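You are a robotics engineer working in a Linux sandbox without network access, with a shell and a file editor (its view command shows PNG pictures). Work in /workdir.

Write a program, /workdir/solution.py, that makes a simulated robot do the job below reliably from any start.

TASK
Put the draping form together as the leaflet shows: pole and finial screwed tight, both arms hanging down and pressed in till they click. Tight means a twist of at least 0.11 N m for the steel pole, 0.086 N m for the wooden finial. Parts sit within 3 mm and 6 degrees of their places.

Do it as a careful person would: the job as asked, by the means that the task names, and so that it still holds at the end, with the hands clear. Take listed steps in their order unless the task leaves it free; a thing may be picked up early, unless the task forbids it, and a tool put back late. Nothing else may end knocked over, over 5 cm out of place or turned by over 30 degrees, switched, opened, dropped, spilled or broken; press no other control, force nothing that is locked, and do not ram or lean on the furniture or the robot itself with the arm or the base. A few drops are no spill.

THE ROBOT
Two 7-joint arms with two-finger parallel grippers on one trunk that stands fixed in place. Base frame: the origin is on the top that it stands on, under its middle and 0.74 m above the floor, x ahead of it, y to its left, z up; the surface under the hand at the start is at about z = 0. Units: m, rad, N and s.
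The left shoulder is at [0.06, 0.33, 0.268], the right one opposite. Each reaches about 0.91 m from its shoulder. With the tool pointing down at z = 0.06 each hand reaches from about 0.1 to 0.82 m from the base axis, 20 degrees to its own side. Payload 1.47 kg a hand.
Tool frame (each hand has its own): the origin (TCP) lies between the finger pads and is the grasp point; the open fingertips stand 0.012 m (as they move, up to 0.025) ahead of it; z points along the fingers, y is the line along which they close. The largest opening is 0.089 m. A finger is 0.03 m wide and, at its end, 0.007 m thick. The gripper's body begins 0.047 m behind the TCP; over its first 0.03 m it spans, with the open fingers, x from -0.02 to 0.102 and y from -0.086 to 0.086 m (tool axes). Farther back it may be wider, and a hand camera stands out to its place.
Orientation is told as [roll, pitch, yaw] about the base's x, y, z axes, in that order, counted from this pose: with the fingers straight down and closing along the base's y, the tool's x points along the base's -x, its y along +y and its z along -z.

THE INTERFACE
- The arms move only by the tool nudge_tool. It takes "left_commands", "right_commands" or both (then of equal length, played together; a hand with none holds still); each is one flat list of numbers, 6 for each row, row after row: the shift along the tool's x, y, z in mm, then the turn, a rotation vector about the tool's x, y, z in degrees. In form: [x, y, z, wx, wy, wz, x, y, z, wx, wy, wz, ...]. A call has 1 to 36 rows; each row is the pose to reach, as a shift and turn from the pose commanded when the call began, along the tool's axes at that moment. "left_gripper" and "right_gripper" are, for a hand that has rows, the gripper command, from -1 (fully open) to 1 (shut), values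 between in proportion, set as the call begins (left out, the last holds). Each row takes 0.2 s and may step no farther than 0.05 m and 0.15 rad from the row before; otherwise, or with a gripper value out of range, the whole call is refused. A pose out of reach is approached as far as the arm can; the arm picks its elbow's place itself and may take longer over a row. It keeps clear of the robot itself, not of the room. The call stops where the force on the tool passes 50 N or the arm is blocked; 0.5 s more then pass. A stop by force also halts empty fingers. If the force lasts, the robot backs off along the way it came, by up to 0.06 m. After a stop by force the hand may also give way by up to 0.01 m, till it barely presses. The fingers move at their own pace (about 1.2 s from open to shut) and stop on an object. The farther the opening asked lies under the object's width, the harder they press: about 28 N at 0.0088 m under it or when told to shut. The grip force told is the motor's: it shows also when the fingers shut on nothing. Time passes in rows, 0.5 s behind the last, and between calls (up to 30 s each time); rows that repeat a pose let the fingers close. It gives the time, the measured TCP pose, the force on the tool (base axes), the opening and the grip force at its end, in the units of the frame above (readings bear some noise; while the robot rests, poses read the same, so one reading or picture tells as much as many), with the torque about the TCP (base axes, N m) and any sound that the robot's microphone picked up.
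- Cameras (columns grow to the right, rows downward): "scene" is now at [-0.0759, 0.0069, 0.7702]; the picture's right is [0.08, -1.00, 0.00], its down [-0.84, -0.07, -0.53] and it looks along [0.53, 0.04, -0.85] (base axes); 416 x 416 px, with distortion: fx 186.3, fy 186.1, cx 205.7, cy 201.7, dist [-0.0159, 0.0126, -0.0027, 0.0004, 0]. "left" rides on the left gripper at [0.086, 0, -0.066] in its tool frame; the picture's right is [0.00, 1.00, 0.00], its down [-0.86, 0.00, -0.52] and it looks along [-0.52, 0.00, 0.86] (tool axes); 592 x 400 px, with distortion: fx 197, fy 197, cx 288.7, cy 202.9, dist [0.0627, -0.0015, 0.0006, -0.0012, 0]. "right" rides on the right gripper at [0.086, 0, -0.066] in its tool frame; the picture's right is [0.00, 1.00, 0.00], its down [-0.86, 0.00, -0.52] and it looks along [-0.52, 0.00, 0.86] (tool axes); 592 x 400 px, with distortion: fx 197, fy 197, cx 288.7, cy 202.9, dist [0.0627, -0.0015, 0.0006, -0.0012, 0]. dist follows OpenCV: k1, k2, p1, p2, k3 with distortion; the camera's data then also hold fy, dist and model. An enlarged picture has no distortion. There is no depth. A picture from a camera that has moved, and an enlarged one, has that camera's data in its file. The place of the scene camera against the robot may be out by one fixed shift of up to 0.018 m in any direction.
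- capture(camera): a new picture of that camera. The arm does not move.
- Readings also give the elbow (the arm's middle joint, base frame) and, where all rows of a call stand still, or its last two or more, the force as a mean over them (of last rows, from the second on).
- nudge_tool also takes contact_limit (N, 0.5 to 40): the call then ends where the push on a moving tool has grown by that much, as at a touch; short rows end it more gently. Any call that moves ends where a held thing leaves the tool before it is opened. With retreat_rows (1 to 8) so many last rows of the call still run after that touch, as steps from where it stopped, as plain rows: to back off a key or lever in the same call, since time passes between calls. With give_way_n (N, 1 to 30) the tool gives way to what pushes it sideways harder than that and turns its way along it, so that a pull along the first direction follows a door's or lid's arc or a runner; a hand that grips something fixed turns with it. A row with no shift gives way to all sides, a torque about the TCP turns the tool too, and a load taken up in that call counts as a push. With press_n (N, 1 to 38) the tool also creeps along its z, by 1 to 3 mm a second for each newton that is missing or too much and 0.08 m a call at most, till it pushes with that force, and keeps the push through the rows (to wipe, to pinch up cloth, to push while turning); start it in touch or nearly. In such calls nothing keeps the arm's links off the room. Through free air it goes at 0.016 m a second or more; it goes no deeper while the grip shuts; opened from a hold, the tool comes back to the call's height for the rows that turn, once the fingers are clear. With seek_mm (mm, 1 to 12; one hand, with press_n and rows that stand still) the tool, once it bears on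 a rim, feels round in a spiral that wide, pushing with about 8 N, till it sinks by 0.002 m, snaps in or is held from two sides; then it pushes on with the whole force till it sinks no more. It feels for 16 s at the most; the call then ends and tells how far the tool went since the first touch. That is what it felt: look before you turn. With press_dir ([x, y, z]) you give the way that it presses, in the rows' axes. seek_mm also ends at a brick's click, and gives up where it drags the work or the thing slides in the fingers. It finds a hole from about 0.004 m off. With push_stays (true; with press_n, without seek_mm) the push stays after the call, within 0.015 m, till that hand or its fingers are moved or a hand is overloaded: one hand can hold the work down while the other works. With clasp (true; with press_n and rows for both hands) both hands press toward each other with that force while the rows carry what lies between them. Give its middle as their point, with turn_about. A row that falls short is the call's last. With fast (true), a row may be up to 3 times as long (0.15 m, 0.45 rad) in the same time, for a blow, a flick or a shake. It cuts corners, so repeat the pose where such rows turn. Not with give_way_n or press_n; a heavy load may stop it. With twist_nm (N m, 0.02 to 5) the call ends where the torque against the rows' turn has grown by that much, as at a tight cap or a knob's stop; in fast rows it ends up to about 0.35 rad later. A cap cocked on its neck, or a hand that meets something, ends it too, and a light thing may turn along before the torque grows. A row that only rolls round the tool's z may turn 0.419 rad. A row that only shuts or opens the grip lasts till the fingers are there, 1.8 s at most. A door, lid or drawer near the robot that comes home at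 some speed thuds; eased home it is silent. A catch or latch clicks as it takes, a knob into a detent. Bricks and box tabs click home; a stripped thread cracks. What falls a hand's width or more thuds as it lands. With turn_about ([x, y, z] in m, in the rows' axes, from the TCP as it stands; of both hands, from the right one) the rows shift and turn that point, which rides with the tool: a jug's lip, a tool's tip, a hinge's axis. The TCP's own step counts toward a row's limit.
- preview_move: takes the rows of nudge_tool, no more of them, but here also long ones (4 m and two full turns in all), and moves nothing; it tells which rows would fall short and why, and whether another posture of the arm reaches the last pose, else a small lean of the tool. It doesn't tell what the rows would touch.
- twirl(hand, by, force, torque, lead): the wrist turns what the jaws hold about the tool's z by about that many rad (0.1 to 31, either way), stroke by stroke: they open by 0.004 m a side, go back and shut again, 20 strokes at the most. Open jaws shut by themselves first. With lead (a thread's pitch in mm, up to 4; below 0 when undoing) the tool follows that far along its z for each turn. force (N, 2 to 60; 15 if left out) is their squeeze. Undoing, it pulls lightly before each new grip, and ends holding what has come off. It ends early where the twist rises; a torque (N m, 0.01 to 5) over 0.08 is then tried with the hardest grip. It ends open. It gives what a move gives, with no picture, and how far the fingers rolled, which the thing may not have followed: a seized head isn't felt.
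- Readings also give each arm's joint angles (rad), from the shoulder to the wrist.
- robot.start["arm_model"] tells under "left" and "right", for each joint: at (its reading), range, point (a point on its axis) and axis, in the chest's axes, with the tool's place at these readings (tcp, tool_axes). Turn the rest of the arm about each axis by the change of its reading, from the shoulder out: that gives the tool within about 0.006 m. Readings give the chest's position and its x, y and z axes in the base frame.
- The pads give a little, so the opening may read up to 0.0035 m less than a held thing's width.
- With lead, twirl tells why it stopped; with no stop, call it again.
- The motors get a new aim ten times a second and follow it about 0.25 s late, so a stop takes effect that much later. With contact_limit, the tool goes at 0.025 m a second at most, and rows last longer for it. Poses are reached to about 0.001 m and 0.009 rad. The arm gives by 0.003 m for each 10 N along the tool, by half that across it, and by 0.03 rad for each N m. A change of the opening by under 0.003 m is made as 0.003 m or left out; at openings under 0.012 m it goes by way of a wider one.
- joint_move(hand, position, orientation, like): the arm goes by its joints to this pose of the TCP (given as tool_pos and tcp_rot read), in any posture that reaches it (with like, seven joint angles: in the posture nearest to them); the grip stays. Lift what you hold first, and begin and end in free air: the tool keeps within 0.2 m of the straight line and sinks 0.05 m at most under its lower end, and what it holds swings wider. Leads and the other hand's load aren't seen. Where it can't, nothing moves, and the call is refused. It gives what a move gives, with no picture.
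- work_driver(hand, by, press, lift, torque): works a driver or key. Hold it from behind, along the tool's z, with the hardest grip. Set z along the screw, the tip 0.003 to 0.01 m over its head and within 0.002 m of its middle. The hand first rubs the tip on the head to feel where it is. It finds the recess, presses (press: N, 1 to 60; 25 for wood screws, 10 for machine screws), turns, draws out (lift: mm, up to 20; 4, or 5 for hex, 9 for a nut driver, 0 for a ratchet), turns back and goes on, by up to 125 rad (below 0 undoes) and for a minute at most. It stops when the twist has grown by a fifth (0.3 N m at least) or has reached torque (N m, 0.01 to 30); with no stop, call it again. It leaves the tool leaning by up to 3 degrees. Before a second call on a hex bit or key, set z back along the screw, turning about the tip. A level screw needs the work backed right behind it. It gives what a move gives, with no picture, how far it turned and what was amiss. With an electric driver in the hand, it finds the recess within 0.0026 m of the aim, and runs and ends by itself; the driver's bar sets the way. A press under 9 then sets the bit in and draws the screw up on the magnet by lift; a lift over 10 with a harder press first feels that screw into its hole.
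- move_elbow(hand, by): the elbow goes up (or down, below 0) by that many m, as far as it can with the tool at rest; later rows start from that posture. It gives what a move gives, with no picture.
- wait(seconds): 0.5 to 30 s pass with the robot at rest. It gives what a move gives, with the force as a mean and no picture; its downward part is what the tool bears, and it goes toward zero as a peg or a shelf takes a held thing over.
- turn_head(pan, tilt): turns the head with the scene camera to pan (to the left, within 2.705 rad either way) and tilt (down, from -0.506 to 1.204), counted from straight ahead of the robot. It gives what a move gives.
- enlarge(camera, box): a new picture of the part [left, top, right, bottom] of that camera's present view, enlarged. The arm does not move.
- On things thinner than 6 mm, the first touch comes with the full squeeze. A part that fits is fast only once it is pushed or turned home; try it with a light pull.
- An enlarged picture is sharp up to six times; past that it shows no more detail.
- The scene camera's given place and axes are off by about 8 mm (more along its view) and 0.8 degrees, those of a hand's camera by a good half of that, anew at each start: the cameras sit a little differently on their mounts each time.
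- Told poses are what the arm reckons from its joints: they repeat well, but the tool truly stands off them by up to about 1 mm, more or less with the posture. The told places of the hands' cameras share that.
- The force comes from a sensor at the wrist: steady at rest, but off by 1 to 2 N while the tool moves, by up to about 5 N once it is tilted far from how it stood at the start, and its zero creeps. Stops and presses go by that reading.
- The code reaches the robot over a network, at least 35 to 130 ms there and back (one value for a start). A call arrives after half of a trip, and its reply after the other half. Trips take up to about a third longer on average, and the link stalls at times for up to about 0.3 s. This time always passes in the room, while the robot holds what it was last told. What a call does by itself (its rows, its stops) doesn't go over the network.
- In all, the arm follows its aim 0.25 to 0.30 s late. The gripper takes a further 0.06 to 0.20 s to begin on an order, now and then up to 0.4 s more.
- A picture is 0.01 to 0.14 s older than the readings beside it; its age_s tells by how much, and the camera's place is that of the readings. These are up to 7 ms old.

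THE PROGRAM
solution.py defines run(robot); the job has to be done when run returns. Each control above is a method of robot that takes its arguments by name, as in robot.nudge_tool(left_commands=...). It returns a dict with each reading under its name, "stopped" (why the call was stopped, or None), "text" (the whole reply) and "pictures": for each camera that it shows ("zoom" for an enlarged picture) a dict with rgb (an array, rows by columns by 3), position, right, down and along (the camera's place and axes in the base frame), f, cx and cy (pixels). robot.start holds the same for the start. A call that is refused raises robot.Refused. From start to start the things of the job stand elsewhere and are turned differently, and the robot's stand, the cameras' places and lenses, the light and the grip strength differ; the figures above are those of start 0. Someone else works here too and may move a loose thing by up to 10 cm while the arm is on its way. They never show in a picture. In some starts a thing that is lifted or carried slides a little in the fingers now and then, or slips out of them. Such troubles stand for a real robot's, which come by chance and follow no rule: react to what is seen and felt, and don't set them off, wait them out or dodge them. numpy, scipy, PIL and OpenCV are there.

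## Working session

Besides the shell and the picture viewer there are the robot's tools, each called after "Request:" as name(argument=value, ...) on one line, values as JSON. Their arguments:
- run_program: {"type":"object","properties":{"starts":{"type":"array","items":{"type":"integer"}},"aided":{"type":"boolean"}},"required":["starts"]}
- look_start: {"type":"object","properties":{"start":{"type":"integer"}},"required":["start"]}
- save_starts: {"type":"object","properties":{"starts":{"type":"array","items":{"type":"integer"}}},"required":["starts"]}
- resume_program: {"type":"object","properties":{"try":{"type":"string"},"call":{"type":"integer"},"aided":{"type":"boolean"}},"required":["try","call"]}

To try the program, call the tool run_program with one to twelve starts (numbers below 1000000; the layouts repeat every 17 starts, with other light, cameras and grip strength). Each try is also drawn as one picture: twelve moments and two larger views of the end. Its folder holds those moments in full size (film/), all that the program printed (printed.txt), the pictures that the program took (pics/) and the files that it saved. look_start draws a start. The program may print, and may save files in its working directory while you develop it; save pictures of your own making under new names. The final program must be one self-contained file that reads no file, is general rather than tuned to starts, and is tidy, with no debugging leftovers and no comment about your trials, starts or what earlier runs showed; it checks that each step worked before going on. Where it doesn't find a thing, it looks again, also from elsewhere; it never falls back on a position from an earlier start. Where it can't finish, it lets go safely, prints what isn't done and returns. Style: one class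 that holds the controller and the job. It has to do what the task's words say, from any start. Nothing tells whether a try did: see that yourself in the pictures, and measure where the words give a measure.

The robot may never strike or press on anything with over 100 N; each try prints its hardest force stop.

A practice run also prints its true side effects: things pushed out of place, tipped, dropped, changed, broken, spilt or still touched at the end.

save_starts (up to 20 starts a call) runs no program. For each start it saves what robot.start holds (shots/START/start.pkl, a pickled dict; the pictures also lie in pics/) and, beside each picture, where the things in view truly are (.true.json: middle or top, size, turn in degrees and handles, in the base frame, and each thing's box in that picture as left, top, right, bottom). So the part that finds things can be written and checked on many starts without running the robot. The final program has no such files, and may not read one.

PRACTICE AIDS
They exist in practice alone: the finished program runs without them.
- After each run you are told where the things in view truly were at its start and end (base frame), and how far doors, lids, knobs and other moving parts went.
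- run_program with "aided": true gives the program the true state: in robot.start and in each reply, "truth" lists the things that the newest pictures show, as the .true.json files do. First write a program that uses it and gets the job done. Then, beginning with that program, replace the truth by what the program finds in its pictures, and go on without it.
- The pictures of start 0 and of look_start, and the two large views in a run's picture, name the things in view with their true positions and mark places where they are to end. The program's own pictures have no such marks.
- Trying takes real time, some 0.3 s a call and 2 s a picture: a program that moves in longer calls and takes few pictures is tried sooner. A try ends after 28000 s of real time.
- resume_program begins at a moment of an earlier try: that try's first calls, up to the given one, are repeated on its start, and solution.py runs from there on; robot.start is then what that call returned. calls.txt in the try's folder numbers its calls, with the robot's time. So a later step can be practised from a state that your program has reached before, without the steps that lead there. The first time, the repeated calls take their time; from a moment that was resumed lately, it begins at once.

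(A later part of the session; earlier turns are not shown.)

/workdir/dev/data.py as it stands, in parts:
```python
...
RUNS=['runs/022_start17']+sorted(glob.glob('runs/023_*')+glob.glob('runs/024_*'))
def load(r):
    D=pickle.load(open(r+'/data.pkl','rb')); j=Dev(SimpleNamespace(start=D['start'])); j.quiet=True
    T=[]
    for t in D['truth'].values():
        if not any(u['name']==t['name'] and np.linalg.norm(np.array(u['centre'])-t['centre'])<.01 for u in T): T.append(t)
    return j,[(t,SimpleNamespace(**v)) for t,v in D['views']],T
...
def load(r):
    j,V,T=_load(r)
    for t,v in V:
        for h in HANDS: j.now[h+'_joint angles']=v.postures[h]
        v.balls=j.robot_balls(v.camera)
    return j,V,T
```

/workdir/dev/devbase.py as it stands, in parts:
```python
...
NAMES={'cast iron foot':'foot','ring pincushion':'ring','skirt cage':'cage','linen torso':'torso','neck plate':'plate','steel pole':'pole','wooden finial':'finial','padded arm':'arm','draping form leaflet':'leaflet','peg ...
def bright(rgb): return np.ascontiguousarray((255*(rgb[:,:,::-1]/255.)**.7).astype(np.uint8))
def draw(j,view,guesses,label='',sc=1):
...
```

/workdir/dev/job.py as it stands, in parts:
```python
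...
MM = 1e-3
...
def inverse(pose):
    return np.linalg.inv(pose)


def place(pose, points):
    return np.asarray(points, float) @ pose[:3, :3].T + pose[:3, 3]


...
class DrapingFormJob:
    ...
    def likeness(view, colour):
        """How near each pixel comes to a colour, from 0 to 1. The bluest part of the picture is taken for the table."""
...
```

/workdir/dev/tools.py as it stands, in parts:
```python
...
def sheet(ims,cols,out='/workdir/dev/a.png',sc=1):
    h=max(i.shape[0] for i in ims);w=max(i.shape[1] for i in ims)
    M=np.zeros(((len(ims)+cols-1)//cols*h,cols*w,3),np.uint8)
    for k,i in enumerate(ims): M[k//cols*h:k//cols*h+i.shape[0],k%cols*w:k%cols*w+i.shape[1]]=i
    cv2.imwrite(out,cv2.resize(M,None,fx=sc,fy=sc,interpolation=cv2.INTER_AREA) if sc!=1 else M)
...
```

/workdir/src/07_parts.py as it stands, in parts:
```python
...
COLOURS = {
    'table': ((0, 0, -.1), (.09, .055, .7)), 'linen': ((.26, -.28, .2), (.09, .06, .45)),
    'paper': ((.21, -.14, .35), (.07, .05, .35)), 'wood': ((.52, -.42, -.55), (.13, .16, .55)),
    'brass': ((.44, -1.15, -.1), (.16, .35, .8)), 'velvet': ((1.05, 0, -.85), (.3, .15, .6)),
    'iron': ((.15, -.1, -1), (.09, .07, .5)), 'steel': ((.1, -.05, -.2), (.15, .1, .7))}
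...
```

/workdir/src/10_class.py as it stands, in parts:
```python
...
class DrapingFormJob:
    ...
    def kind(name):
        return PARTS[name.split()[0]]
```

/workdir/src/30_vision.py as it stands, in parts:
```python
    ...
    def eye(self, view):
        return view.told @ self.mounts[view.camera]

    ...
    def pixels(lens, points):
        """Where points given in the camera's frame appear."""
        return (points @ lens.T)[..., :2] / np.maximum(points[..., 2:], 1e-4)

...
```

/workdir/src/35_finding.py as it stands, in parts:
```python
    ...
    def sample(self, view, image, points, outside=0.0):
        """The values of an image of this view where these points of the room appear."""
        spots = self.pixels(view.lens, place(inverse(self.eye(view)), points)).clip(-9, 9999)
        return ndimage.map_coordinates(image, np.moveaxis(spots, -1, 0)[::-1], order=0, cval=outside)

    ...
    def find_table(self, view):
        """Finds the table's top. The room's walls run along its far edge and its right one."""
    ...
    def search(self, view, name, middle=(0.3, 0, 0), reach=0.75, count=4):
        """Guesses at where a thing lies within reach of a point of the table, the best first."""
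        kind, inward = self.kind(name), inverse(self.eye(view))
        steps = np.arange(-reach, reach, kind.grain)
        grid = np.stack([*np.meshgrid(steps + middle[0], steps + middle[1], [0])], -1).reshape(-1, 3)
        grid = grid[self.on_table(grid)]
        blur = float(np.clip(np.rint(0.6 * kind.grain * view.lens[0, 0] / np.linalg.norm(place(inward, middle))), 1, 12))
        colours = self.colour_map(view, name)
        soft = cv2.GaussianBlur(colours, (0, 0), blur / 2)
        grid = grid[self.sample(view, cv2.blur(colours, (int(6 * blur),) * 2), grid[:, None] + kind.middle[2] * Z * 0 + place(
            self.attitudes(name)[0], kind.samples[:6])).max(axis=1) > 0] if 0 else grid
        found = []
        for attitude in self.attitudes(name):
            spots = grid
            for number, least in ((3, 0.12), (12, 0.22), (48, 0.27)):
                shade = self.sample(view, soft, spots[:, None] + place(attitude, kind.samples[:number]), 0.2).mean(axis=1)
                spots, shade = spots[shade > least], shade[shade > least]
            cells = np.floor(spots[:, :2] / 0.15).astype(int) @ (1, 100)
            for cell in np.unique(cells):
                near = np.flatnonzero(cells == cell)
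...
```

```bash
cd /workdir; cat src/70_arms.py; for f in dev/devbase.py dev/data.py dev/tools.py dev/e5.py dev/e6.py dev/e7.py dev/build.py dev/t11.py; do echo "#### $f"; cat $f; done; ls runs | tail -30
```

```text
    # ---- The arms ----

    def arm_grips(self, name):
        """Ways to pick a lying arm up from above, near its middle."""
        limb = self.things[name] @ LIMB
        return [grip(0, .023, .008, tilt, .003 * bool(tilt), [0, np.pi], abs(along + .075) * 30 + abs(tilt) / 20,
                     at=inverse(self.things[name]) @ shift(place(limb, (0, 0, along))) @ turn(Z * bearing(limb[:3, 2])))
                for along in (-.075, -.06, -.095, -.115) for tilt in (0, 20, -20)]

    def press_plan(self, hand, socket, hold, **changes):
        """The track that brings an arm, held at the pose hold in the tool frame, into a socket, and its situations."""
        seat = changes.get('things', self.things)['torso'] @ socket
        close = self.situation(hand, .048, ('arm', hold), self.form, **changes)
        return (np.array([[seat @ shift(0, 0, -back) @ inverse(hold) for back in (0.07, 0.03, 0)]]),
                [self.situation(hand, .048, ('arm', hold), **changes), close, close])

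    def track_balls(self, hand, tracks, situations):
        """The cost of following a single track, and the balls of the arm all along it."""
        postures, costs = self.rate(hand, tracks, situations)
        postures = self.solve(hand, tracks[0], np.repeat(postures, len(tracks[0]), axis=0), 30)[0]
        centres, radii, _ = self.arm_balls(hand, postures, situations[-1].balls)
        return costs[0], (centres.reshape(-1, 3), np.tile(radii, len(postures)))

    def plan_pressing(self, name, socket):
        """Chooses the hand that fetches an arm and then steadies the torso, the grips, and the torso's spin."""
        best, choice = np.inf, None
        for giver in HANDS:
            presser = OTHER[giver]
            fetching, pick = min(((self.rate(giver, *self.pick_plan(giver, name, grip, other=None))[1].min() + grip.penalty, grip)
                                  for grip in self.arm_grips(name)), key=lambda option: option[0])
            options = []
            for angle in (AROUND - np.pi) if np.isfinite(fetching) else ():
                for grip in GRIPS['shoulder']:
                    cost, balls = self.track_balls(presser, *self.press_plan(
                        presser, socket, inverse(grip.tools[0]), things=self.spun(angle), other=None))
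                    options.append((fetching + cost + grip.penalty + 0.7 * (abs(angle) > 0.01), angle, grip, balls))
            for cost, angle, grip, balls in sorted(options, key=lambda option: option[0])[:20]:
                if cost < best:
                    holds = self.rate(giver, *self.hold_plan(giver, GRIPS['neck'], things=self.spun(angle), other=balls))[1]
                    cost += (holds + self.penalties(GRIPS['neck'])).min()
                    if cost < best:
                        best, choice = cost, (giver, pick, grip, angle)
                        self.note('  pressing', giver, cost, fetching, angle / DEG, GRIPS['shoulder'].index(grip) if 0 else grip.penalty, (holds + self.penalties(GRIPS['neck'])).argmin())
        if choice is None:
            raise Setback(f'no way was found to mount {name}')
        return choice

    def spin_torso(self, angle):
        """Turns the torso on its pole by the finial."""
        tools = self.things['finial'] @ GRIPS['finial'][0].tools
        tracks = np.array([[shift(0, 0, .05) @ tool] + [tool @ turn(-Z * angle * share) for share in np.linspace(0, 1, 6)]
                           + [shift(0, 0, .05) @ tool @ turn(-Z * angle)] for tool in tools])

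        def situations(hand, **changes):
            close = self.situation(hand, .049, None, self.form, **changes)
            return [self.situation(hand, .049, None, **changes)] + [close] * 7

        hand = min(HANDS, key=lambda hand: self.rate(hand, tracks, situations(hand, other=None))[1].min())
        self.park(OTHER[hand])
        self.set_opening(hand, .049)
        index = self.go_to_best(hand, tracks, situations(hand))
        if index is None:
            raise Setback('the torso cannot be turned')
        grasp = inverse(self.things['finial']) @ tracks[index][1]
        self.glide(hand, tracks[index][0], rest=1)
        self.look_at_torso(hand)
        grasp = self.things['finial'] @ grasp
        self.glide(hand, grasp, step=0.005, rest=1, contact_limit=4)
        self.steer(hand, (0, 0, 0), grasp[:3, 3])
        self.set_opening(hand, 0)
        self.glide(hand, self.aims[hand] @ turn(-Z * angle), rest=3)
        self.note('spun', angle / DEG, self.force(hand), np.array(self.now[hand + '_torque']))
        self.set_opening(hand, .049)
        self.things.update(self.spun(angle))
        self.slide(hand, 0.05 * Z, rest=1)
        self.look_at_torso(hand, (0, -0.2, 0.2))

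    def hand_over(self, giver, grip):
        """Passes an arm to the other hand, which takes it by the shoulder from behind the peg."""
        taker, (name, hold) = OTHER[giver], self.held[giver]
        count = 500
        tools = np.array([frame(spot, self.random.normal((0, -0.8 * np.sign(self.arms[giver].points[0, 1]), -0.4), 0.5), self.random.normal(size=3))
                          for spot in self.random.uniform((.25, -.35, .12), (.65, .35, .45), (count, 3))])
        grasps = tools @ hold @ grip.tools[0]
        giving = np.stack([tools, tools @ shift(0, 0, -.07)], axis=1)
        taking = np.stack([grasps @ shift(0, 0, -back) for back in (.07, .03, 0)], axis=1)
        opening = self.opening_for(grip.width)
        postures, costs = self.rate(giver, giving, [self.situation(giver, other=None)] * 2, tries=8)
        chosen = np.flatnonzero(np.isfinite(costs))
        costs[chosen] += self.rate(taker, taking[chosen], [self.situation(taker, opening, other=None)] * 3, tries=8)[1]
        costs += 4 * tools[:, 2, 3]
        self.note('  hand over', np.isfinite(costs).sum(), np.sort(costs)[:4])

        def situations(**changes):
            return ([self.situation(taker, opening, **changes)]
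                    + [self.situation(taker, opening, touching=['hand'], **changes)] * 2)

        for index in np.argsort(costs)[:min(20, np.isfinite(costs).sum())]:
            if (np.isfinite(self.rate(taker, taking[[index]], situations(other=self.standing_balls(giver, postures[index])))[1][0])
                    and self.travel(giver, postures[index], tools[index])):
                break
        else:
            raise Setback(f'{name} cannot be handed over')
        self.rest(giver)
        self.look_at_load(giver)
        self.set_opening(taker, opening)
        grasp = self.load_pose(giver) @ grip.tools[0]
        if self.go_to_best(taker, np.array([[grasp @ shift(0, 0, -back) for back in (.07, .03, 0)]]), situations()) is None:
            raise Setback(f'{name} cannot be handed over')
        self.glide(taker, grasp @ shift(0, 0, -.04), rest=1)
        seen = self.guess(name, self.load_pose(giver), (2, 2, 2, .5, .5, .5), pivot=self.load_pose(giver))
        self.fit([self.zoom(taker, place(self.load_pose(giver), self.kind(name).points))], [seen], (20, 14, 8, 4, 2.5))
        self.note('taker sees', seen.score, seen.count, (seen.pose - self.load_pose(giver))[:3, 3] / MM)
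        grasp = seen.pose @ grip.tools[0]
        reply = self.glide(taker, grasp, step=0.005, rest=1, contact_limit=4)
        self.steer(taker, (0, 0, 0), grasp[:3, 3])
        self.set_opening(taker, 0)
        self.note('taken over', reply['stopped'], self.opening(taker), self.force(taker), self.force(giver))
        self.held[taker], self.held[giver] = (name, inverse(self.tool(taker)) @ seen.pose), None
        self.set_opening(giver, opening)
        self.glide(giver, self.aims[giver] @ shift(0, 0, -.07), rest=1)
        load = self.load_guess(taker)
        points = place(self.load_pose(taker), self.kind(name).points)
        self.fit([self.zoom(hand, points) for hand in HANDS], [load], (20, 14, 8, 4, 2.5))
        self.note('handed', load.score, load.count, (load.pose - self.held[taker][1])[:3, 3] / MM, rotation_vector(inverse(self.held[taker][1]) @ load.pose) / DEG)
        self.held[taker] = name, load.pose

    def offer_arm(self, hand, socket):
        """Brings the held arm's peg to the mouth of a socket while the other hand steadies the torso."""
        name, hold = self.held[hand]
        self.park(OTHER[hand])
        if self.go_to_best(hand, *self.press_plan(hand, socket, hold)) is None:
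            raise Setback(f'{name} cannot be brought to its socket')
        self.hold_torso(OTHER[hand], other=self.track_balls(hand, *self.press_plan(hand, socket, hold))[1])
        for back in (0.05, 0.025, 0.013):
            goal = self.things['torso'] @ socket @ shift(0, 0, -back)
            self.glide(hand, goal @ inverse(self.held[hand][1]), step=0.01, rest=1)
            if back > 0.02:
                load, upper = self.load_guess(hand), self.upper_guess((2, 2, 1, .3, .3, 3))
                seat, mount = self.things['torso'] @ socket, self.mounts[OTHER[hand]]
                points = np.array([seat[:3, 3], goal[:3, 3]])
                self.fit([self.zoom(hand, points, 0.04), self.zoom(OTHER[hand], [*points, place(goal @ LIMB, (0, 0, -.15))], 0.03)],
                         [load, upper], camera=OTHER[hand])
                self.mounts[OTHER[hand]] = mount
                self.note('line up', load.score, upper.score, place(inverse(seat) @ upper.pose @ socket, (0, 0, 0)) / MM, (load.pose - self.held[hand][1])[:3, 3] / MM)
                self.move_upper(upper.pose)
                self.held[hand] = name, load.pose
        self.steer(hand, place(self.held[hand][1], (0, 0, .009)), place(goal, (0, 0, .009)), 0.3 * MM)

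    def squeeze(self, hand, seat, most):
        """Pushes along a socket's axis while the other hand pushes back, till the catch snaps; tells whether it did."""
        backer, way = OTHER[hand], seat[:3, 2]
        unloaded = {side: self.force(side) for side in HANDS}
        push = backing = 0.0
        snapped, gone = False, {side: np.zeros(3) for side in HANDS}
        pushes = []
        while not snapped and push < most and len(pushes) < 45 and not (len(pushes) > 5 and 8 < push < pushes[-5] + 1):
            steps = {hand: way * 0.9 * MM, backer: -way * np.clip(0.25 * (0.9 * push + 1.5 * (push > 2) - backing), -1, 1) * MM}
            snapped = self.heard(self.slide_both(steps), 'snap', 'click')
            gone = {side: gone[side] + steps[side] for side in HANDS}
            push, backing = (unloaded[hand] - self.force(hand)) @ way, (self.force(backer) - unloaded[backer]) @ way
            pushes.append(push)
            self.note('  squeeze', push, backing, gone[hand] @ way / MM, gone[backer] @ way / MM, (self.force(hand) - unloaded[hand]) @ seat[:3, :3], snapped)
        for _ in range(4):
            if max(push, backing) > 2:
                self.slide_both({hand: -way * push * 0.25 * MM, backer: way * backing * 0.25 * MM})
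                push, backing = (unloaded[hand] - self.force(hand)) @ way, (self.force(backer) - unloaded[backer]) @ way
                self.note('  relax', push, backing)
        return snapped

    @staticmethod
    def heard(reply, *sounds):
        return any(sound in line for line in reply['text'].splitlines() if line.startswith('heard') for sound in sounds)

    def mount_arm(self, name, socket):
        giver, pick, grip, angle = self.plan_pressing(name, socket)
        hand = OTHER[giver]
        if abs(angle) > 0.01:
            self.spin_torso(angle)
        self.take(giver, name, pick)
        self.hand_over(giver, grip)
        self.offer_arm(hand, socket)
        self.mark(name + '_offered')
        self.press_arm(hand, socket)

    def press_arm(self, hand, socket):
        name, giver = self.held[hand][0], OTHER[hand]
        seat = self.things['torso'] @ socket
        reply = self.slide(hand, seat[:3, :3] @ (0, 0, -.004) + seat[:3, 3] - self.load_pose(hand)[:3, 3], step=0.002, rest=1, contact_limit=3)
        self.note('entered', reply['stopped'], (inverse(seat) @ self.load_pose(hand))[:3, 3] / MM, self.force(hand))
        snapped = self.squeeze(hand, seat, 32)
        self.note('pressed', snapped, (inverse(seat) @ self.load_pose(hand))[:3, 3] / MM)
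        self.held[hand], self.things[name] = None, seat
        self.form.append(name)
        self.set_opening(hand, .048)
        self.glide(hand, self.aims[hand] @ shift(0, 0, -.07), rest=1)
        self.release_torso(giver)
        self.look_at_torso(giver)
#### dev/devbase.py
import pickle, time, base64, zlib, traceback
np.set_printoptions(precision=4, suppress=True, linewidth=160)
NAMES={'cast iron foot':'foot','ring pincushion':'ring','skirt cage':'cage','linen torso':'torso','neck plate':'plate','steel pole':'pole','wooden finial':'finial','padded arm':'arm','draping form leaflet':'leaflet','peg block':'block'}
def bright(rgb): return np.ascontiguousarray((255*(rgb[:,:,::-1]/255.)**.7).astype(np.uint8))
def draw(j,view,guesses,label='',sc=1):
    im=bright(view.rgb)
    if sc!=1: im=cv2.resize(im,None,fx=sc,fy=sc,interpolation=cv2.INTER_CUBIC)
    P=[inverse(j.eye(view))@(view.tools[g.hand]@g.pose if g.hand else g.pose) for g in guesses]
    B=[place(p,g.skin.triangles) for p,g in zip(P,guesses)]
    for k,(g,p) in enumerate(zip(guesses,P)):
        e,s,n=j.outline(view,g.skin,p,B[:k]+B[k+1:]+j.screens(view,[n for q in guesses for n in q.names]))
        E=g.skin.edges[e]; uv=j.pixels(view.lens,place(p,E[:,0]+s[:,None]*(E[:,1]-E[:,0])))
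        for u in (uv+.5)*sc-.5: cv2.circle(im,tuple(np.rint(u*16).astype(int)),10,[(0,0,255),(0,255,0),(255,0,255)][k%3],-1,cv2.LINE_AA,4)
    cv2.putText(im,label,(3,14),0,.45,(0,255,255),1)
    return im
def fmt(x):
    if isinstance(x,np.ndarray): return '['+' '.join('%.4g'%v for v in np.round(x,4).ravel() if 1)+']' if np.abs(x).max()<1.0 else '['+' '.join('%.2f'%v for v in x.ravel())+']'
    if isinstance(x,(float,np.floating)): return '%.4g'%x
    return str(x)
class Dev(DrapingFormJob):
    calls=0; fits=0; saving=True; quiet=False
    def note(self,*w):
        line='[%.0f #%d] '%(self.now['time_s'],self.calls)+' '.join(fmt(x) for x in w)
        if self.saving: open('log.txt','a').write(line+'\n')
        if not self.quiet: print(line)
    def call(self,control,**a):
        r=super().call(control,**a); self.calls+=1
        if self.saving: open('replies.txt','a').write('#%d %s %s\n%s\n'%(self.calls,control,{k:v for k,v in a.items() if 'commands' not in k},r['text']))
        return r
    def fit(self,views,guesses,*a,**k):
        before=[SimpleNamespace(**vars(g)) for g in guesses]
        super().fit(views,guesses,*a,**k)
        if self.saving:
            self.fits+=1
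            for i,v in enumerate(views):
                cv2.imwrite('fit_%04d_%03d_%d.jpg'%(self.calls,self.fits,i),draw(self,v,guesses,'#%d '%self.calls+' '.join('%s %.2f'%(g.names[0],g.score) for g in guesses)))
    def mark(self,tag):
        self.note('MARK',tag)
        if self.saving: pickle.dump({k:v for k,v in vars(self).items() if k!='robot'},open('state_%s.pkl'%tag,'wb'))
    @classmethod
    def restore(cls,robot,blob):
        j=cls.__new__(cls); vars(j).update(pickle.loads(zlib.decompress(base64.b64decode(blob)))); j.robot=robot
        j.now.update({k:v for k,v in robot.start.items() if k!='pictures'}); return j
    def load_truth(self):
        k=0
        for t in self.now['truth']:
            n=NAMES[t['name']]
            if n=='arm': k+=1; n='arm %d'%k
            z=t['foot_top_z'][0] if n=='pole' else t['centre'][2] if n=='finial' else 0
            self.things[n]=shift(t['centre'][0],t['centre'][1],z)@turn(Z*t['yaw']*DEG)@(LYING_ARM if n[:3]=='arm' else np.eye(4))
        L=self.things['leaflet']
        self.walls=[box((-2,.13,0),(2,1,2),L),box((.9,-2,0),(2,2,2),L)]
    def from_truth(self,name):
        self.capture('scene')
        t=[t for t in self.now['truth'] if NAMES[t['name']]==name][0]
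        self.things[name]=shift(t['centre'][0],t['centre'][1],0)@turn(Z*t['yaw']*DEG)
        if name=='finial':
            c=np.array(t['centre']); h='left' if c[1]>self.things['foot'][1,3] else 'right'; self.park(OTHER[h])
            vs=[self.look_at(h,c,.035,self.lookouts(c,[.2],[60*DEG,75*DEG],AROUND),[name])]; G=[]; s=self.saving; self.saving=False
            for a in AROUND[::2]:
                T=self.resting(name,turn(Z*a)@turn(Y*t['tilt']*DEG),c); G.append(self.guess(name,T,(4,4,.5,3,3,15),pivot=shift(c))); self.fit(vs,G[-1:],(30,20,14,8,4,2.5))
            self.saving=s; g=max(G,key=lambda g:g.score); self.note('finial',g.score,g.pose[:3,2]); self.things[name]=g.pose
#### dev/data.py
exec(open('/workdir/dev/tools.py').read())
import glob
RUNS=['runs/022_start17']+sorted(glob.glob('runs/023_*')+glob.glob('runs/024_*'))
def load(r):
    D=pickle.load(open(r+'/data.pkl','rb')); j=Dev(SimpleNamespace(start=D['start'])); j.quiet=True
    T=[]
    for t in D['truth'].values():
        if not any(u['name']==t['name'] and np.linalg.norm(np.array(u['centre'])-t['centre'])<.01 for u in T): T.append(t)
    return j,[(t,SimpleNamespace(**v)) for t,v in D['views']],T
_load=load
def load(r):
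    j,V,T=_load(r)
    for t,v in V:
        for h in HANDS: j.now[h+'_joint angles']=v.postures[h]
        v.balls=j.robot_balls(v.camera)
    return j,V,T
#### dev/tools.py
import sys,pickle,json,time
sys.path.insert(0,'/workdir/dev')
exec(open('/workdir/dev/job.py').read()); exec(open('/workdir/dev/devbase.py').read())
def offline(s=9):
    st=pickle.load(open(f'/workdir/shots/{s%17}/start.pkl','rb')); st['truth']=json.load(open(f'/workdir/shots/{s%17}/pics/000_scene.true.json'))['things']
    return Dev(SimpleNamespace(start=st))
Dev.saving=False
def sheet(ims,cols,out='/workdir/dev/a.png',sc=1):
    h=max(i.shape[0] for i in ims);w=max(i.shape[1] for i in ims)
    M=np.zeros(((len(ims)+cols-1)//cols*h,cols*w,3),np.uint8)
    for k,i in enumerate(ims): M[k//cols*h:k//cols*h+i.shape[0],k%cols*w:k%cols*w+i.shape[1]]=i
    cv2.imwrite(out,cv2.resize(M,None,fx=sc,fy=sc,interpolation=cv2.INTER_AREA) if sc!=1 else M)
def section(j,view,T,r0,r1,z0,z1,k,grid=5,label='',side=None):
    """picture laid on the plane through the z axis of T that faces the camera; mm, k px per mm"""
    eye=j.eye(view); c=place(inverse(T),eye[:3,3]); x=unit(np.cross(Z,c)) if side is None else side
    rs=np.arange(r0,r1,1/k); zs=np.arange(z1,z0,-1/k)
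    pts=(rs[None,:,None]*x+zs[:,None,None]*Z)*MM
    uv=j.pixels(view.lens,place(inverse(eye)@T,pts)).astype('f')
    im=cv2.remap(bright(view.rgb),uv[...,0],uv[...,1],cv2.INTER_CUBIC); ov=im.copy()
    for r in np.arange(np.ceil(r0/grid)*grid,r1,grid):
        cv2.line(ov,(int((r-r0)*k),0),(int((r-r0)*k),9999),(0,255,255),1)
        if r%(2*grid)==0: cv2.putText(im,'%d'%r,(int((r-r0)*k)-6,len(zs)-3),0,.35,(0,0,255),1)
    for z in np.arange(np.ceil(z0/grid)*grid,z1,grid):
        cv2.line(ov,(0,int((z1-z)*k)),(9999,int((z1-z)*k)),(0,255,255),1)
        if z%(2*grid)==0: cv2.putText(im,'%d'%z,(0,int((z1-z)*k)+3),0,.35,(0,0,255),1)
    im=cv2.addWeighted(im,.8,ov,.2,0); cv2.putText(im,label+' el%.0f'%(90-angle_between(c-Z*(z0+z1)/2*MM,Z)/DEG),(25,12),0,.4,(255,255,255),1)
    return im
#### dev/e5.py
def run(robot):
    j=Dev(robot); j.load_truth()
    for h in HANDS: j.glide(h,shift(0,0,.45-j.tool(h)[2,3])@j.tool(h),step=.04)
    j.park('left'); j.calibrate('right'); j.park('right'); j.calibrate('left')
    j.mark('cal')
    j.screw_pole(); j.mark('pole')
    for n in ('ring','cage','torso','plate'): j.stack(n); j.mark(n)
#### dev/e6.py
def run(robot):
    j=Dev.restore(robot,STATE)
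    j.press_arm('left',SOCKETS[0]); j.mark('arm1')
    j.mount_arm('arm 2',SOCKETS[1]); j.mark('arm2')
    for h in HANDS: j.park(h)
    j.capture('scene')
#### dev/e7.py
def run(robot):
    j=Dev(robot); j.quiet=True; j.things['unseen']=np.eye(4); D={'views':[],'truth':{}}
    def keep(tag,v):
        if v is None: print('none',tag); return
        for t in j.now['truth']: D['truth'][(t['name'],tuple(t['centre']))]=t
        D['views'].append((tag,vars(v)))
    for h in HANDS: j.slide(h,Z*(.45-j.tool(h)[2,3]),step=.04)
    for a in (-30,0,30):
        far=max((c@heading(a*DEG)+r).max() for c,r in map(j.standing_balls,HANDS))
        j.walls.append(box((max(.64,far+.03),-2,0),(2,2,2),turn(Z*a*DEG)))
    for h in HANDS: j.park(h)
    j.call('turn_head',pan=0,tilt=1.0)
    j.capture('scene'); keep('raw',j.capture('scene'))
    keep('scene',j.panorama('scene',[(x,y,z) for x in (-.03,.75) for y in (-.58,.58) for z in (0,.2)],3))
    for h,spots in (('left',[(.25,.32),(.42,.1),(.2,.08)]),('right',[(.2,-.15),(.45,-.25)])):
        j.park(OTHER[h])
        for s in spots:
            t=np.r_[s,0]; keep('sweep',j.look_at(h,t,.22,j.lookouts(t,(.48,.54),np.array([60,72,84])*DEG,AROUND),['unseen'],0)) if 0 else None
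            L=j.lookouts(t,(.48,.54),np.array([62,74,86])*DEG,AROUND)
            if j.go_to_best(h,L[:,None],[j.situation(h)]) is None: print('no sweep',s); continue
            j.rest(h); keep('sweep',j.zoom(h,t,.25))
    for t in sorted(D['truth'].values(),key=lambda t:t['centre'][1]):
        n=NAMES[t['name']]; c=np.array(t['centre'])
        if n in('block',): continue
        for h in (HANDS if c[1]>0 else HANDS[::-1]):
            j.park(OTHER[h])
            r={'leaflet':.27,'torso':.16,'pole':.14,'arm':.12}.get(n,.09)
            L=j.lookouts(c,(.4,.47),np.array([50,62,74,86])*DEG,AROUND)
            L=L[j.in_sight(h,L,c,.03,['unseen'])]
            if len(L) and j.go_to_best(h,L[:,None],[j.situation(h)]) is not None:
                j.rest(h); keep(n,j.zoom(h,c,r)); break
    D['start']={k:v for k,v in robot.start.items()}
    pickle.dump(D,open('data.pkl','wb'))
#### dev/build.py
import sys,glob,base64,zlib
parts=[open(f).read() for f in sorted(glob.glob('/workdir/src/*.py'))]
s=''.join(parts)
open('/workdir/dev/job.py','w').write(s)
for f in sys.argv[1:]:
    s+='\n\n'+('STATE=%r\n'%base64.b64encode(zlib.compress(open(f,'rb').read())) if f.endswith('.pkl') else open(f).read())
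open('/workdir/solution.py','w').write(s)
compile(s,'solution.py','exec')
#### dev/t11.py
exec(open('/workdir/dev/data.py').read())
import collections
S=collections.defaultdict(list)
def feat(rgb):
    l=np.log(cv2.GaussianBlur(rgb.astype('f'),(0,0),1)+4); return np.stack([l[...,0]-l[...,1],l[...,2]-l[...,1],l[...,1]],-1)
for r in RUNS:
    j,V,T=load(r)
    for tag,v in V[1:]:
        F=feat(v.rgb); blue=(F[...,1]-F[...,0])>np.percentile(F[...,1]-F[...,0],70); ref=np.median(F[blue],0)
        S['ref '+v.camera].append(ref[None])
        if tag in('sweep','scene'): continue
        t=min([t for t in T if NAMES[t['name']]==tag],key=lambda t:np.linalg.norm(j.pixels(v.lens,place(inverse(j.eye(v)),t['centre']))-(296,200)))
        c=np.array(t['centre']); rad={'ring':.02,'plate':.012,'finial':.005,'foot':.05,'torso':.025,'arm':.004,'leaflet':.1,'pole':.002,'cage':.008}[tag]
        if tag=='cage': c[2]=.072
        A=np.c_[np.cos(AROUND),np.sin(AROUND),0*AROUND]*rad
        if tag=='pole': A=np.outer(np.linspace(-.07,.08,24),Z)
        if tag=='leaflet': A=place(turn(Z*t['yaw']*DEG)@turn(X*63*DEG),A)
        uv=j.pixels(v.lens,place(inverse(j.eye(v)),c+A)).astype('f')
        S[tag].append(cv2.remap(F,uv[None,:,0],uv[None,:,1],cv2.INTER_LINEAR)[0]-ref)
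        if tag in('foot','pole','cage'): S['table'].append((F-ref)[::40,::40].reshape(-1,3))
for k,v in S.items():
    v=np.concatenate(v); print('%-12s'%k,*[fmt(np.percentile(v[:,i],[3,20,50,80,97]).round(2)) for i in range(3)])
009_start9
010_start9
011_start9
012_start9
013_start9
014_start9
015_start9
016_start9
017_start9
018_start9
019_start9
020_start9
021_start9
022_start17
022_start21
022_start23
023_start18
023_start21
023_start23
023_start24
023_start30
023_start33
024_start19
024_start20
024_start22
024_start25
024_start27
024_start29
024_start31
024_start32
```

```bash
cd /workdir; python3 - <<'E'
import re
s=open('src/35_finding.py').read()
a=s.index("        grid = grid[self.sample(view, cv2.blur(")
b=s.index("        found = []")
s=s[:a]+s[b:]
open('src/35_finding.py','w').write(s)
E
python3 dev/build.py; cat > dev/t12.py <<'E'
exec(open('/workdir/dev/data.py').read())
ORDER=['leaflet','torso','block','pole','foot','cage','ring','plate','finial','arm 1','arm 2']
ims=[]
for r in RUNS[int(sys.argv[1]):int(sys.argv[2])]:
    j,V,T=load(r)
    j.find_table(V[0][1]); v=V[1][1]; out=[]; GG=[]
    for n in ORDER:
        t0=time.time(); G=j.search(v,n); dt=time.time()-t0
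        tr=[np.array(t['centre']) for t in T if NAMES[t['name']]==n.split()[0]]
        def err(g): return min(np.linalg.norm((place(g.pose,j.kind(n).middle)-c)[:2]) for c in tr)/MM if tr else -1
        out.append('%s %.1fs '%(n,dt)+' '.join('(%.0f|%.2f %.2f)'%(err(g),g.score,g.shade) for g in G[:3]))
        if G: j.things[n]=G[0].pose; GG.append(G[0])
    print(r,v.rgb.shape); print('   '+'\n   '.join(out))
    ims.append(draw(j,v,GG,r))
sheet(ims,2)
E
python3 dev/t12.py 0 2
```

```text
runs/022_start17 (534, 1185, 3)
   leaflet 1.1s (16|0.81 0.63) (34|0.67 0.62) (125|0.44 0.49)
   torso 1.3s (19|0.86 0.62) (18|0.69 0.68) (18|0.57 0.70)
   block 1.3s (11|0.96 0.58) (25|0.37 0.54) (9|0.29 0.59)
   pole 64.8s (629|0.58 0.74) (240|0.52 0.75) (211|0.50 0.76)
   foot 0.1s (15|0.99 0.69) (68|0.25 0.41)
   cage 0.9s (9|0.71 0.25)
   ring 0.2s (8|0.92 0.70) (15|0.85 0.65)
   plate 0.4s (18|0.91 0.34) (14|0.87 0.35)
   finial 10.9s (7|0.99 0.57) (12|0.95 0.48) (10|0.87 0.52)
   arm 1 3.7s (17|0.85 0.53) (18|0.78 0.54) (21|0.66 0.65)
   arm 2 3.5s (10|0.75 0.46) (59|0.59 0.48) (16|0.50 0.61)
runs/023_start18 (642, 1248, 3)
   leaflet 0.9s (103|0.48 0.46) (26|0.44 0.43) (163|0.39 0.54)
   torso 1.2s (14|0.85 0.62) (14|0.84 0.62) (14|0.47 0.67)
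   block 1.4s (22|0.84 0.31) (357|0.40 0.29) (18|0.35 0.30)
   pole 56.0s (891|0.65 0.69) (781|0.65 0.70) (812|0.64 0.72)
   foot 0.1s (19|0.81 0.67)
   cage 0.9s (420|0.13 0.27)
   ring 0.2s (19|0.67 0.68) (24|0.72 0.55) (46|0.31 0.32)
   plate 0.6s (16|0.94 0.45) (15|0.73 0.51)
   finial 11.7s (16|0.84 0.40) (430|0.89 0.34) (16|0.78 0.38)
   arm 1 3.6s (13|0.92 0.59) (20|0.86 0.67) (14|0.80 0.48)
   arm 2 3.4s (14|0.80 0.48) (16|0.71 0.46) (10|0.71 0.45)
```

View /workdir/dev/a.png

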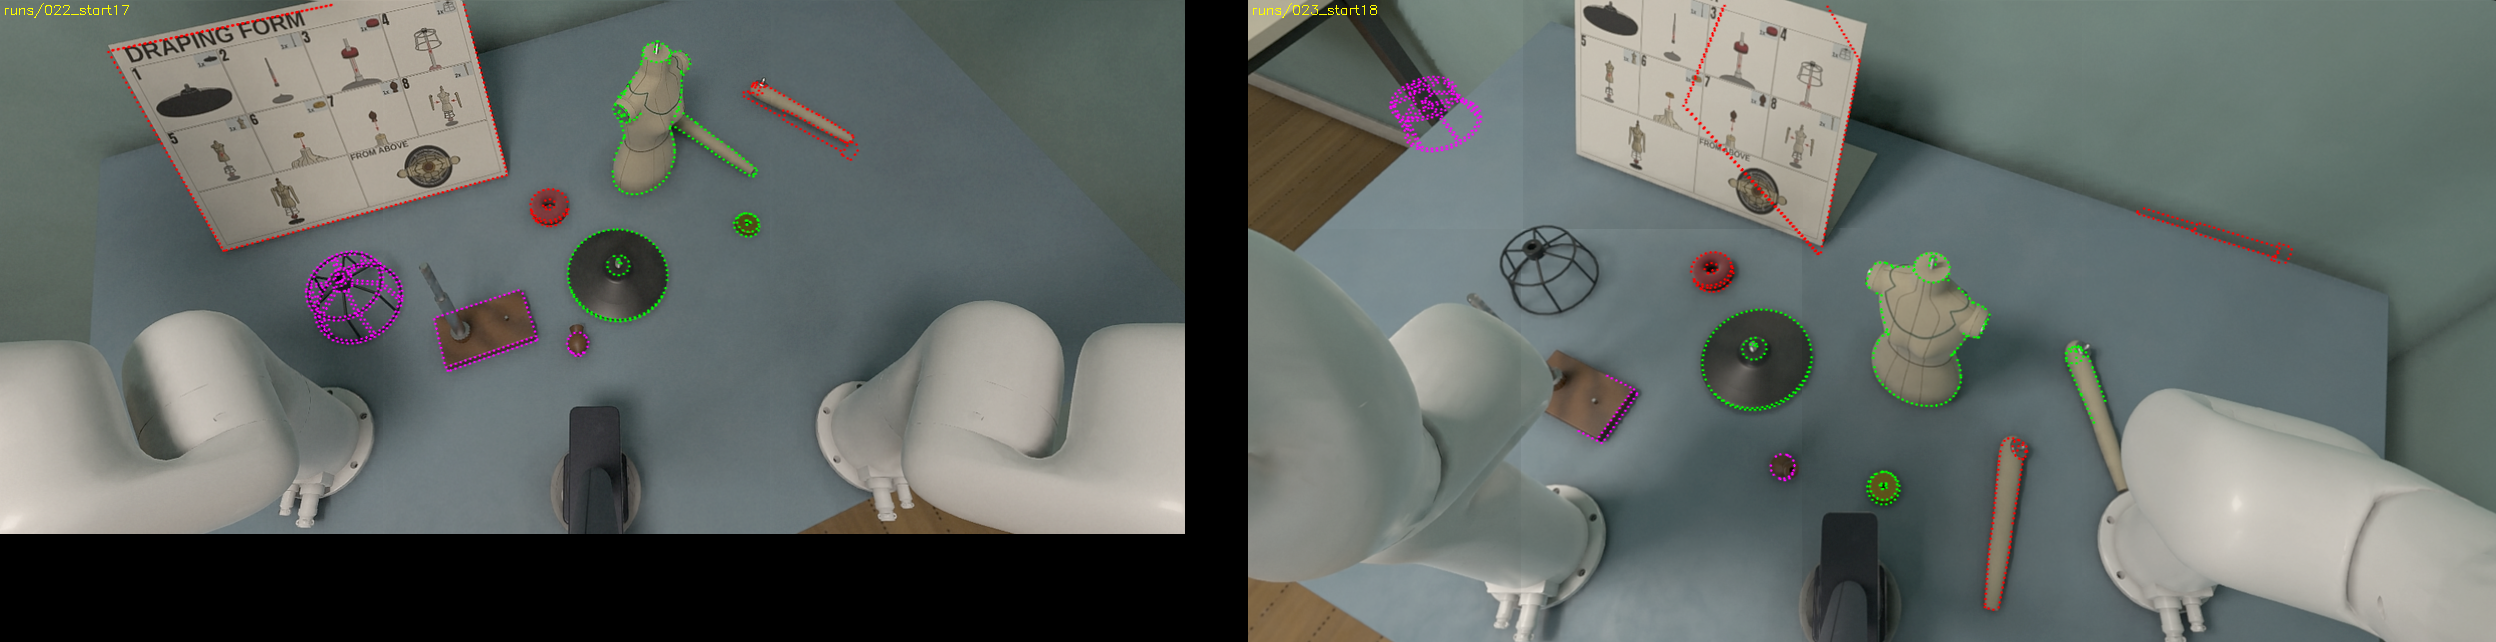

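```bash
cd /workdir; cat > dev/t13.py <<'E'
exec(open('/workdir/dev/data.py').read())
ims=[]
for r in RUNS[:8]:
    j,V,T=load(r); j.find_table(V[0][1]); v=V[1][1]
    COLOURS['wire']=((.08,-.05,-.75),(.08,.06,.33)); COLOURS['steel']=((.15,-.1,-.1),(.07,.05,.7))
    t=[t for t in T if NAMES[t['name']]=='cage'][0]; u=j.pixels(v.lens,place(inverse(j.eye(v)),t['centre'])).astype(int)
    t=[t for t in T if NAMES[t['name']]=='pole'][0]; w=j.pixels(v.lens,place(inverse(j.eye(v)),t['centre'])).astype(int)
    def crop(im,u): return cv2.getRectSubPix(im,(200,200),tuple(map(float,u)))
    g=lambda c:cv2.cvtColor((255*j.likeness(v,c)).astype(np.uint8),cv2.COLOR_GRAY2BGR)
    ims+=[crop(bright(v.rgb),u),crop(g('wire'),u),crop(bright(v.rgb),w),crop(g('steel'),w)]
sheet(ims,8)
E
python3 dev/t13.py
```

```text
(no output)
```

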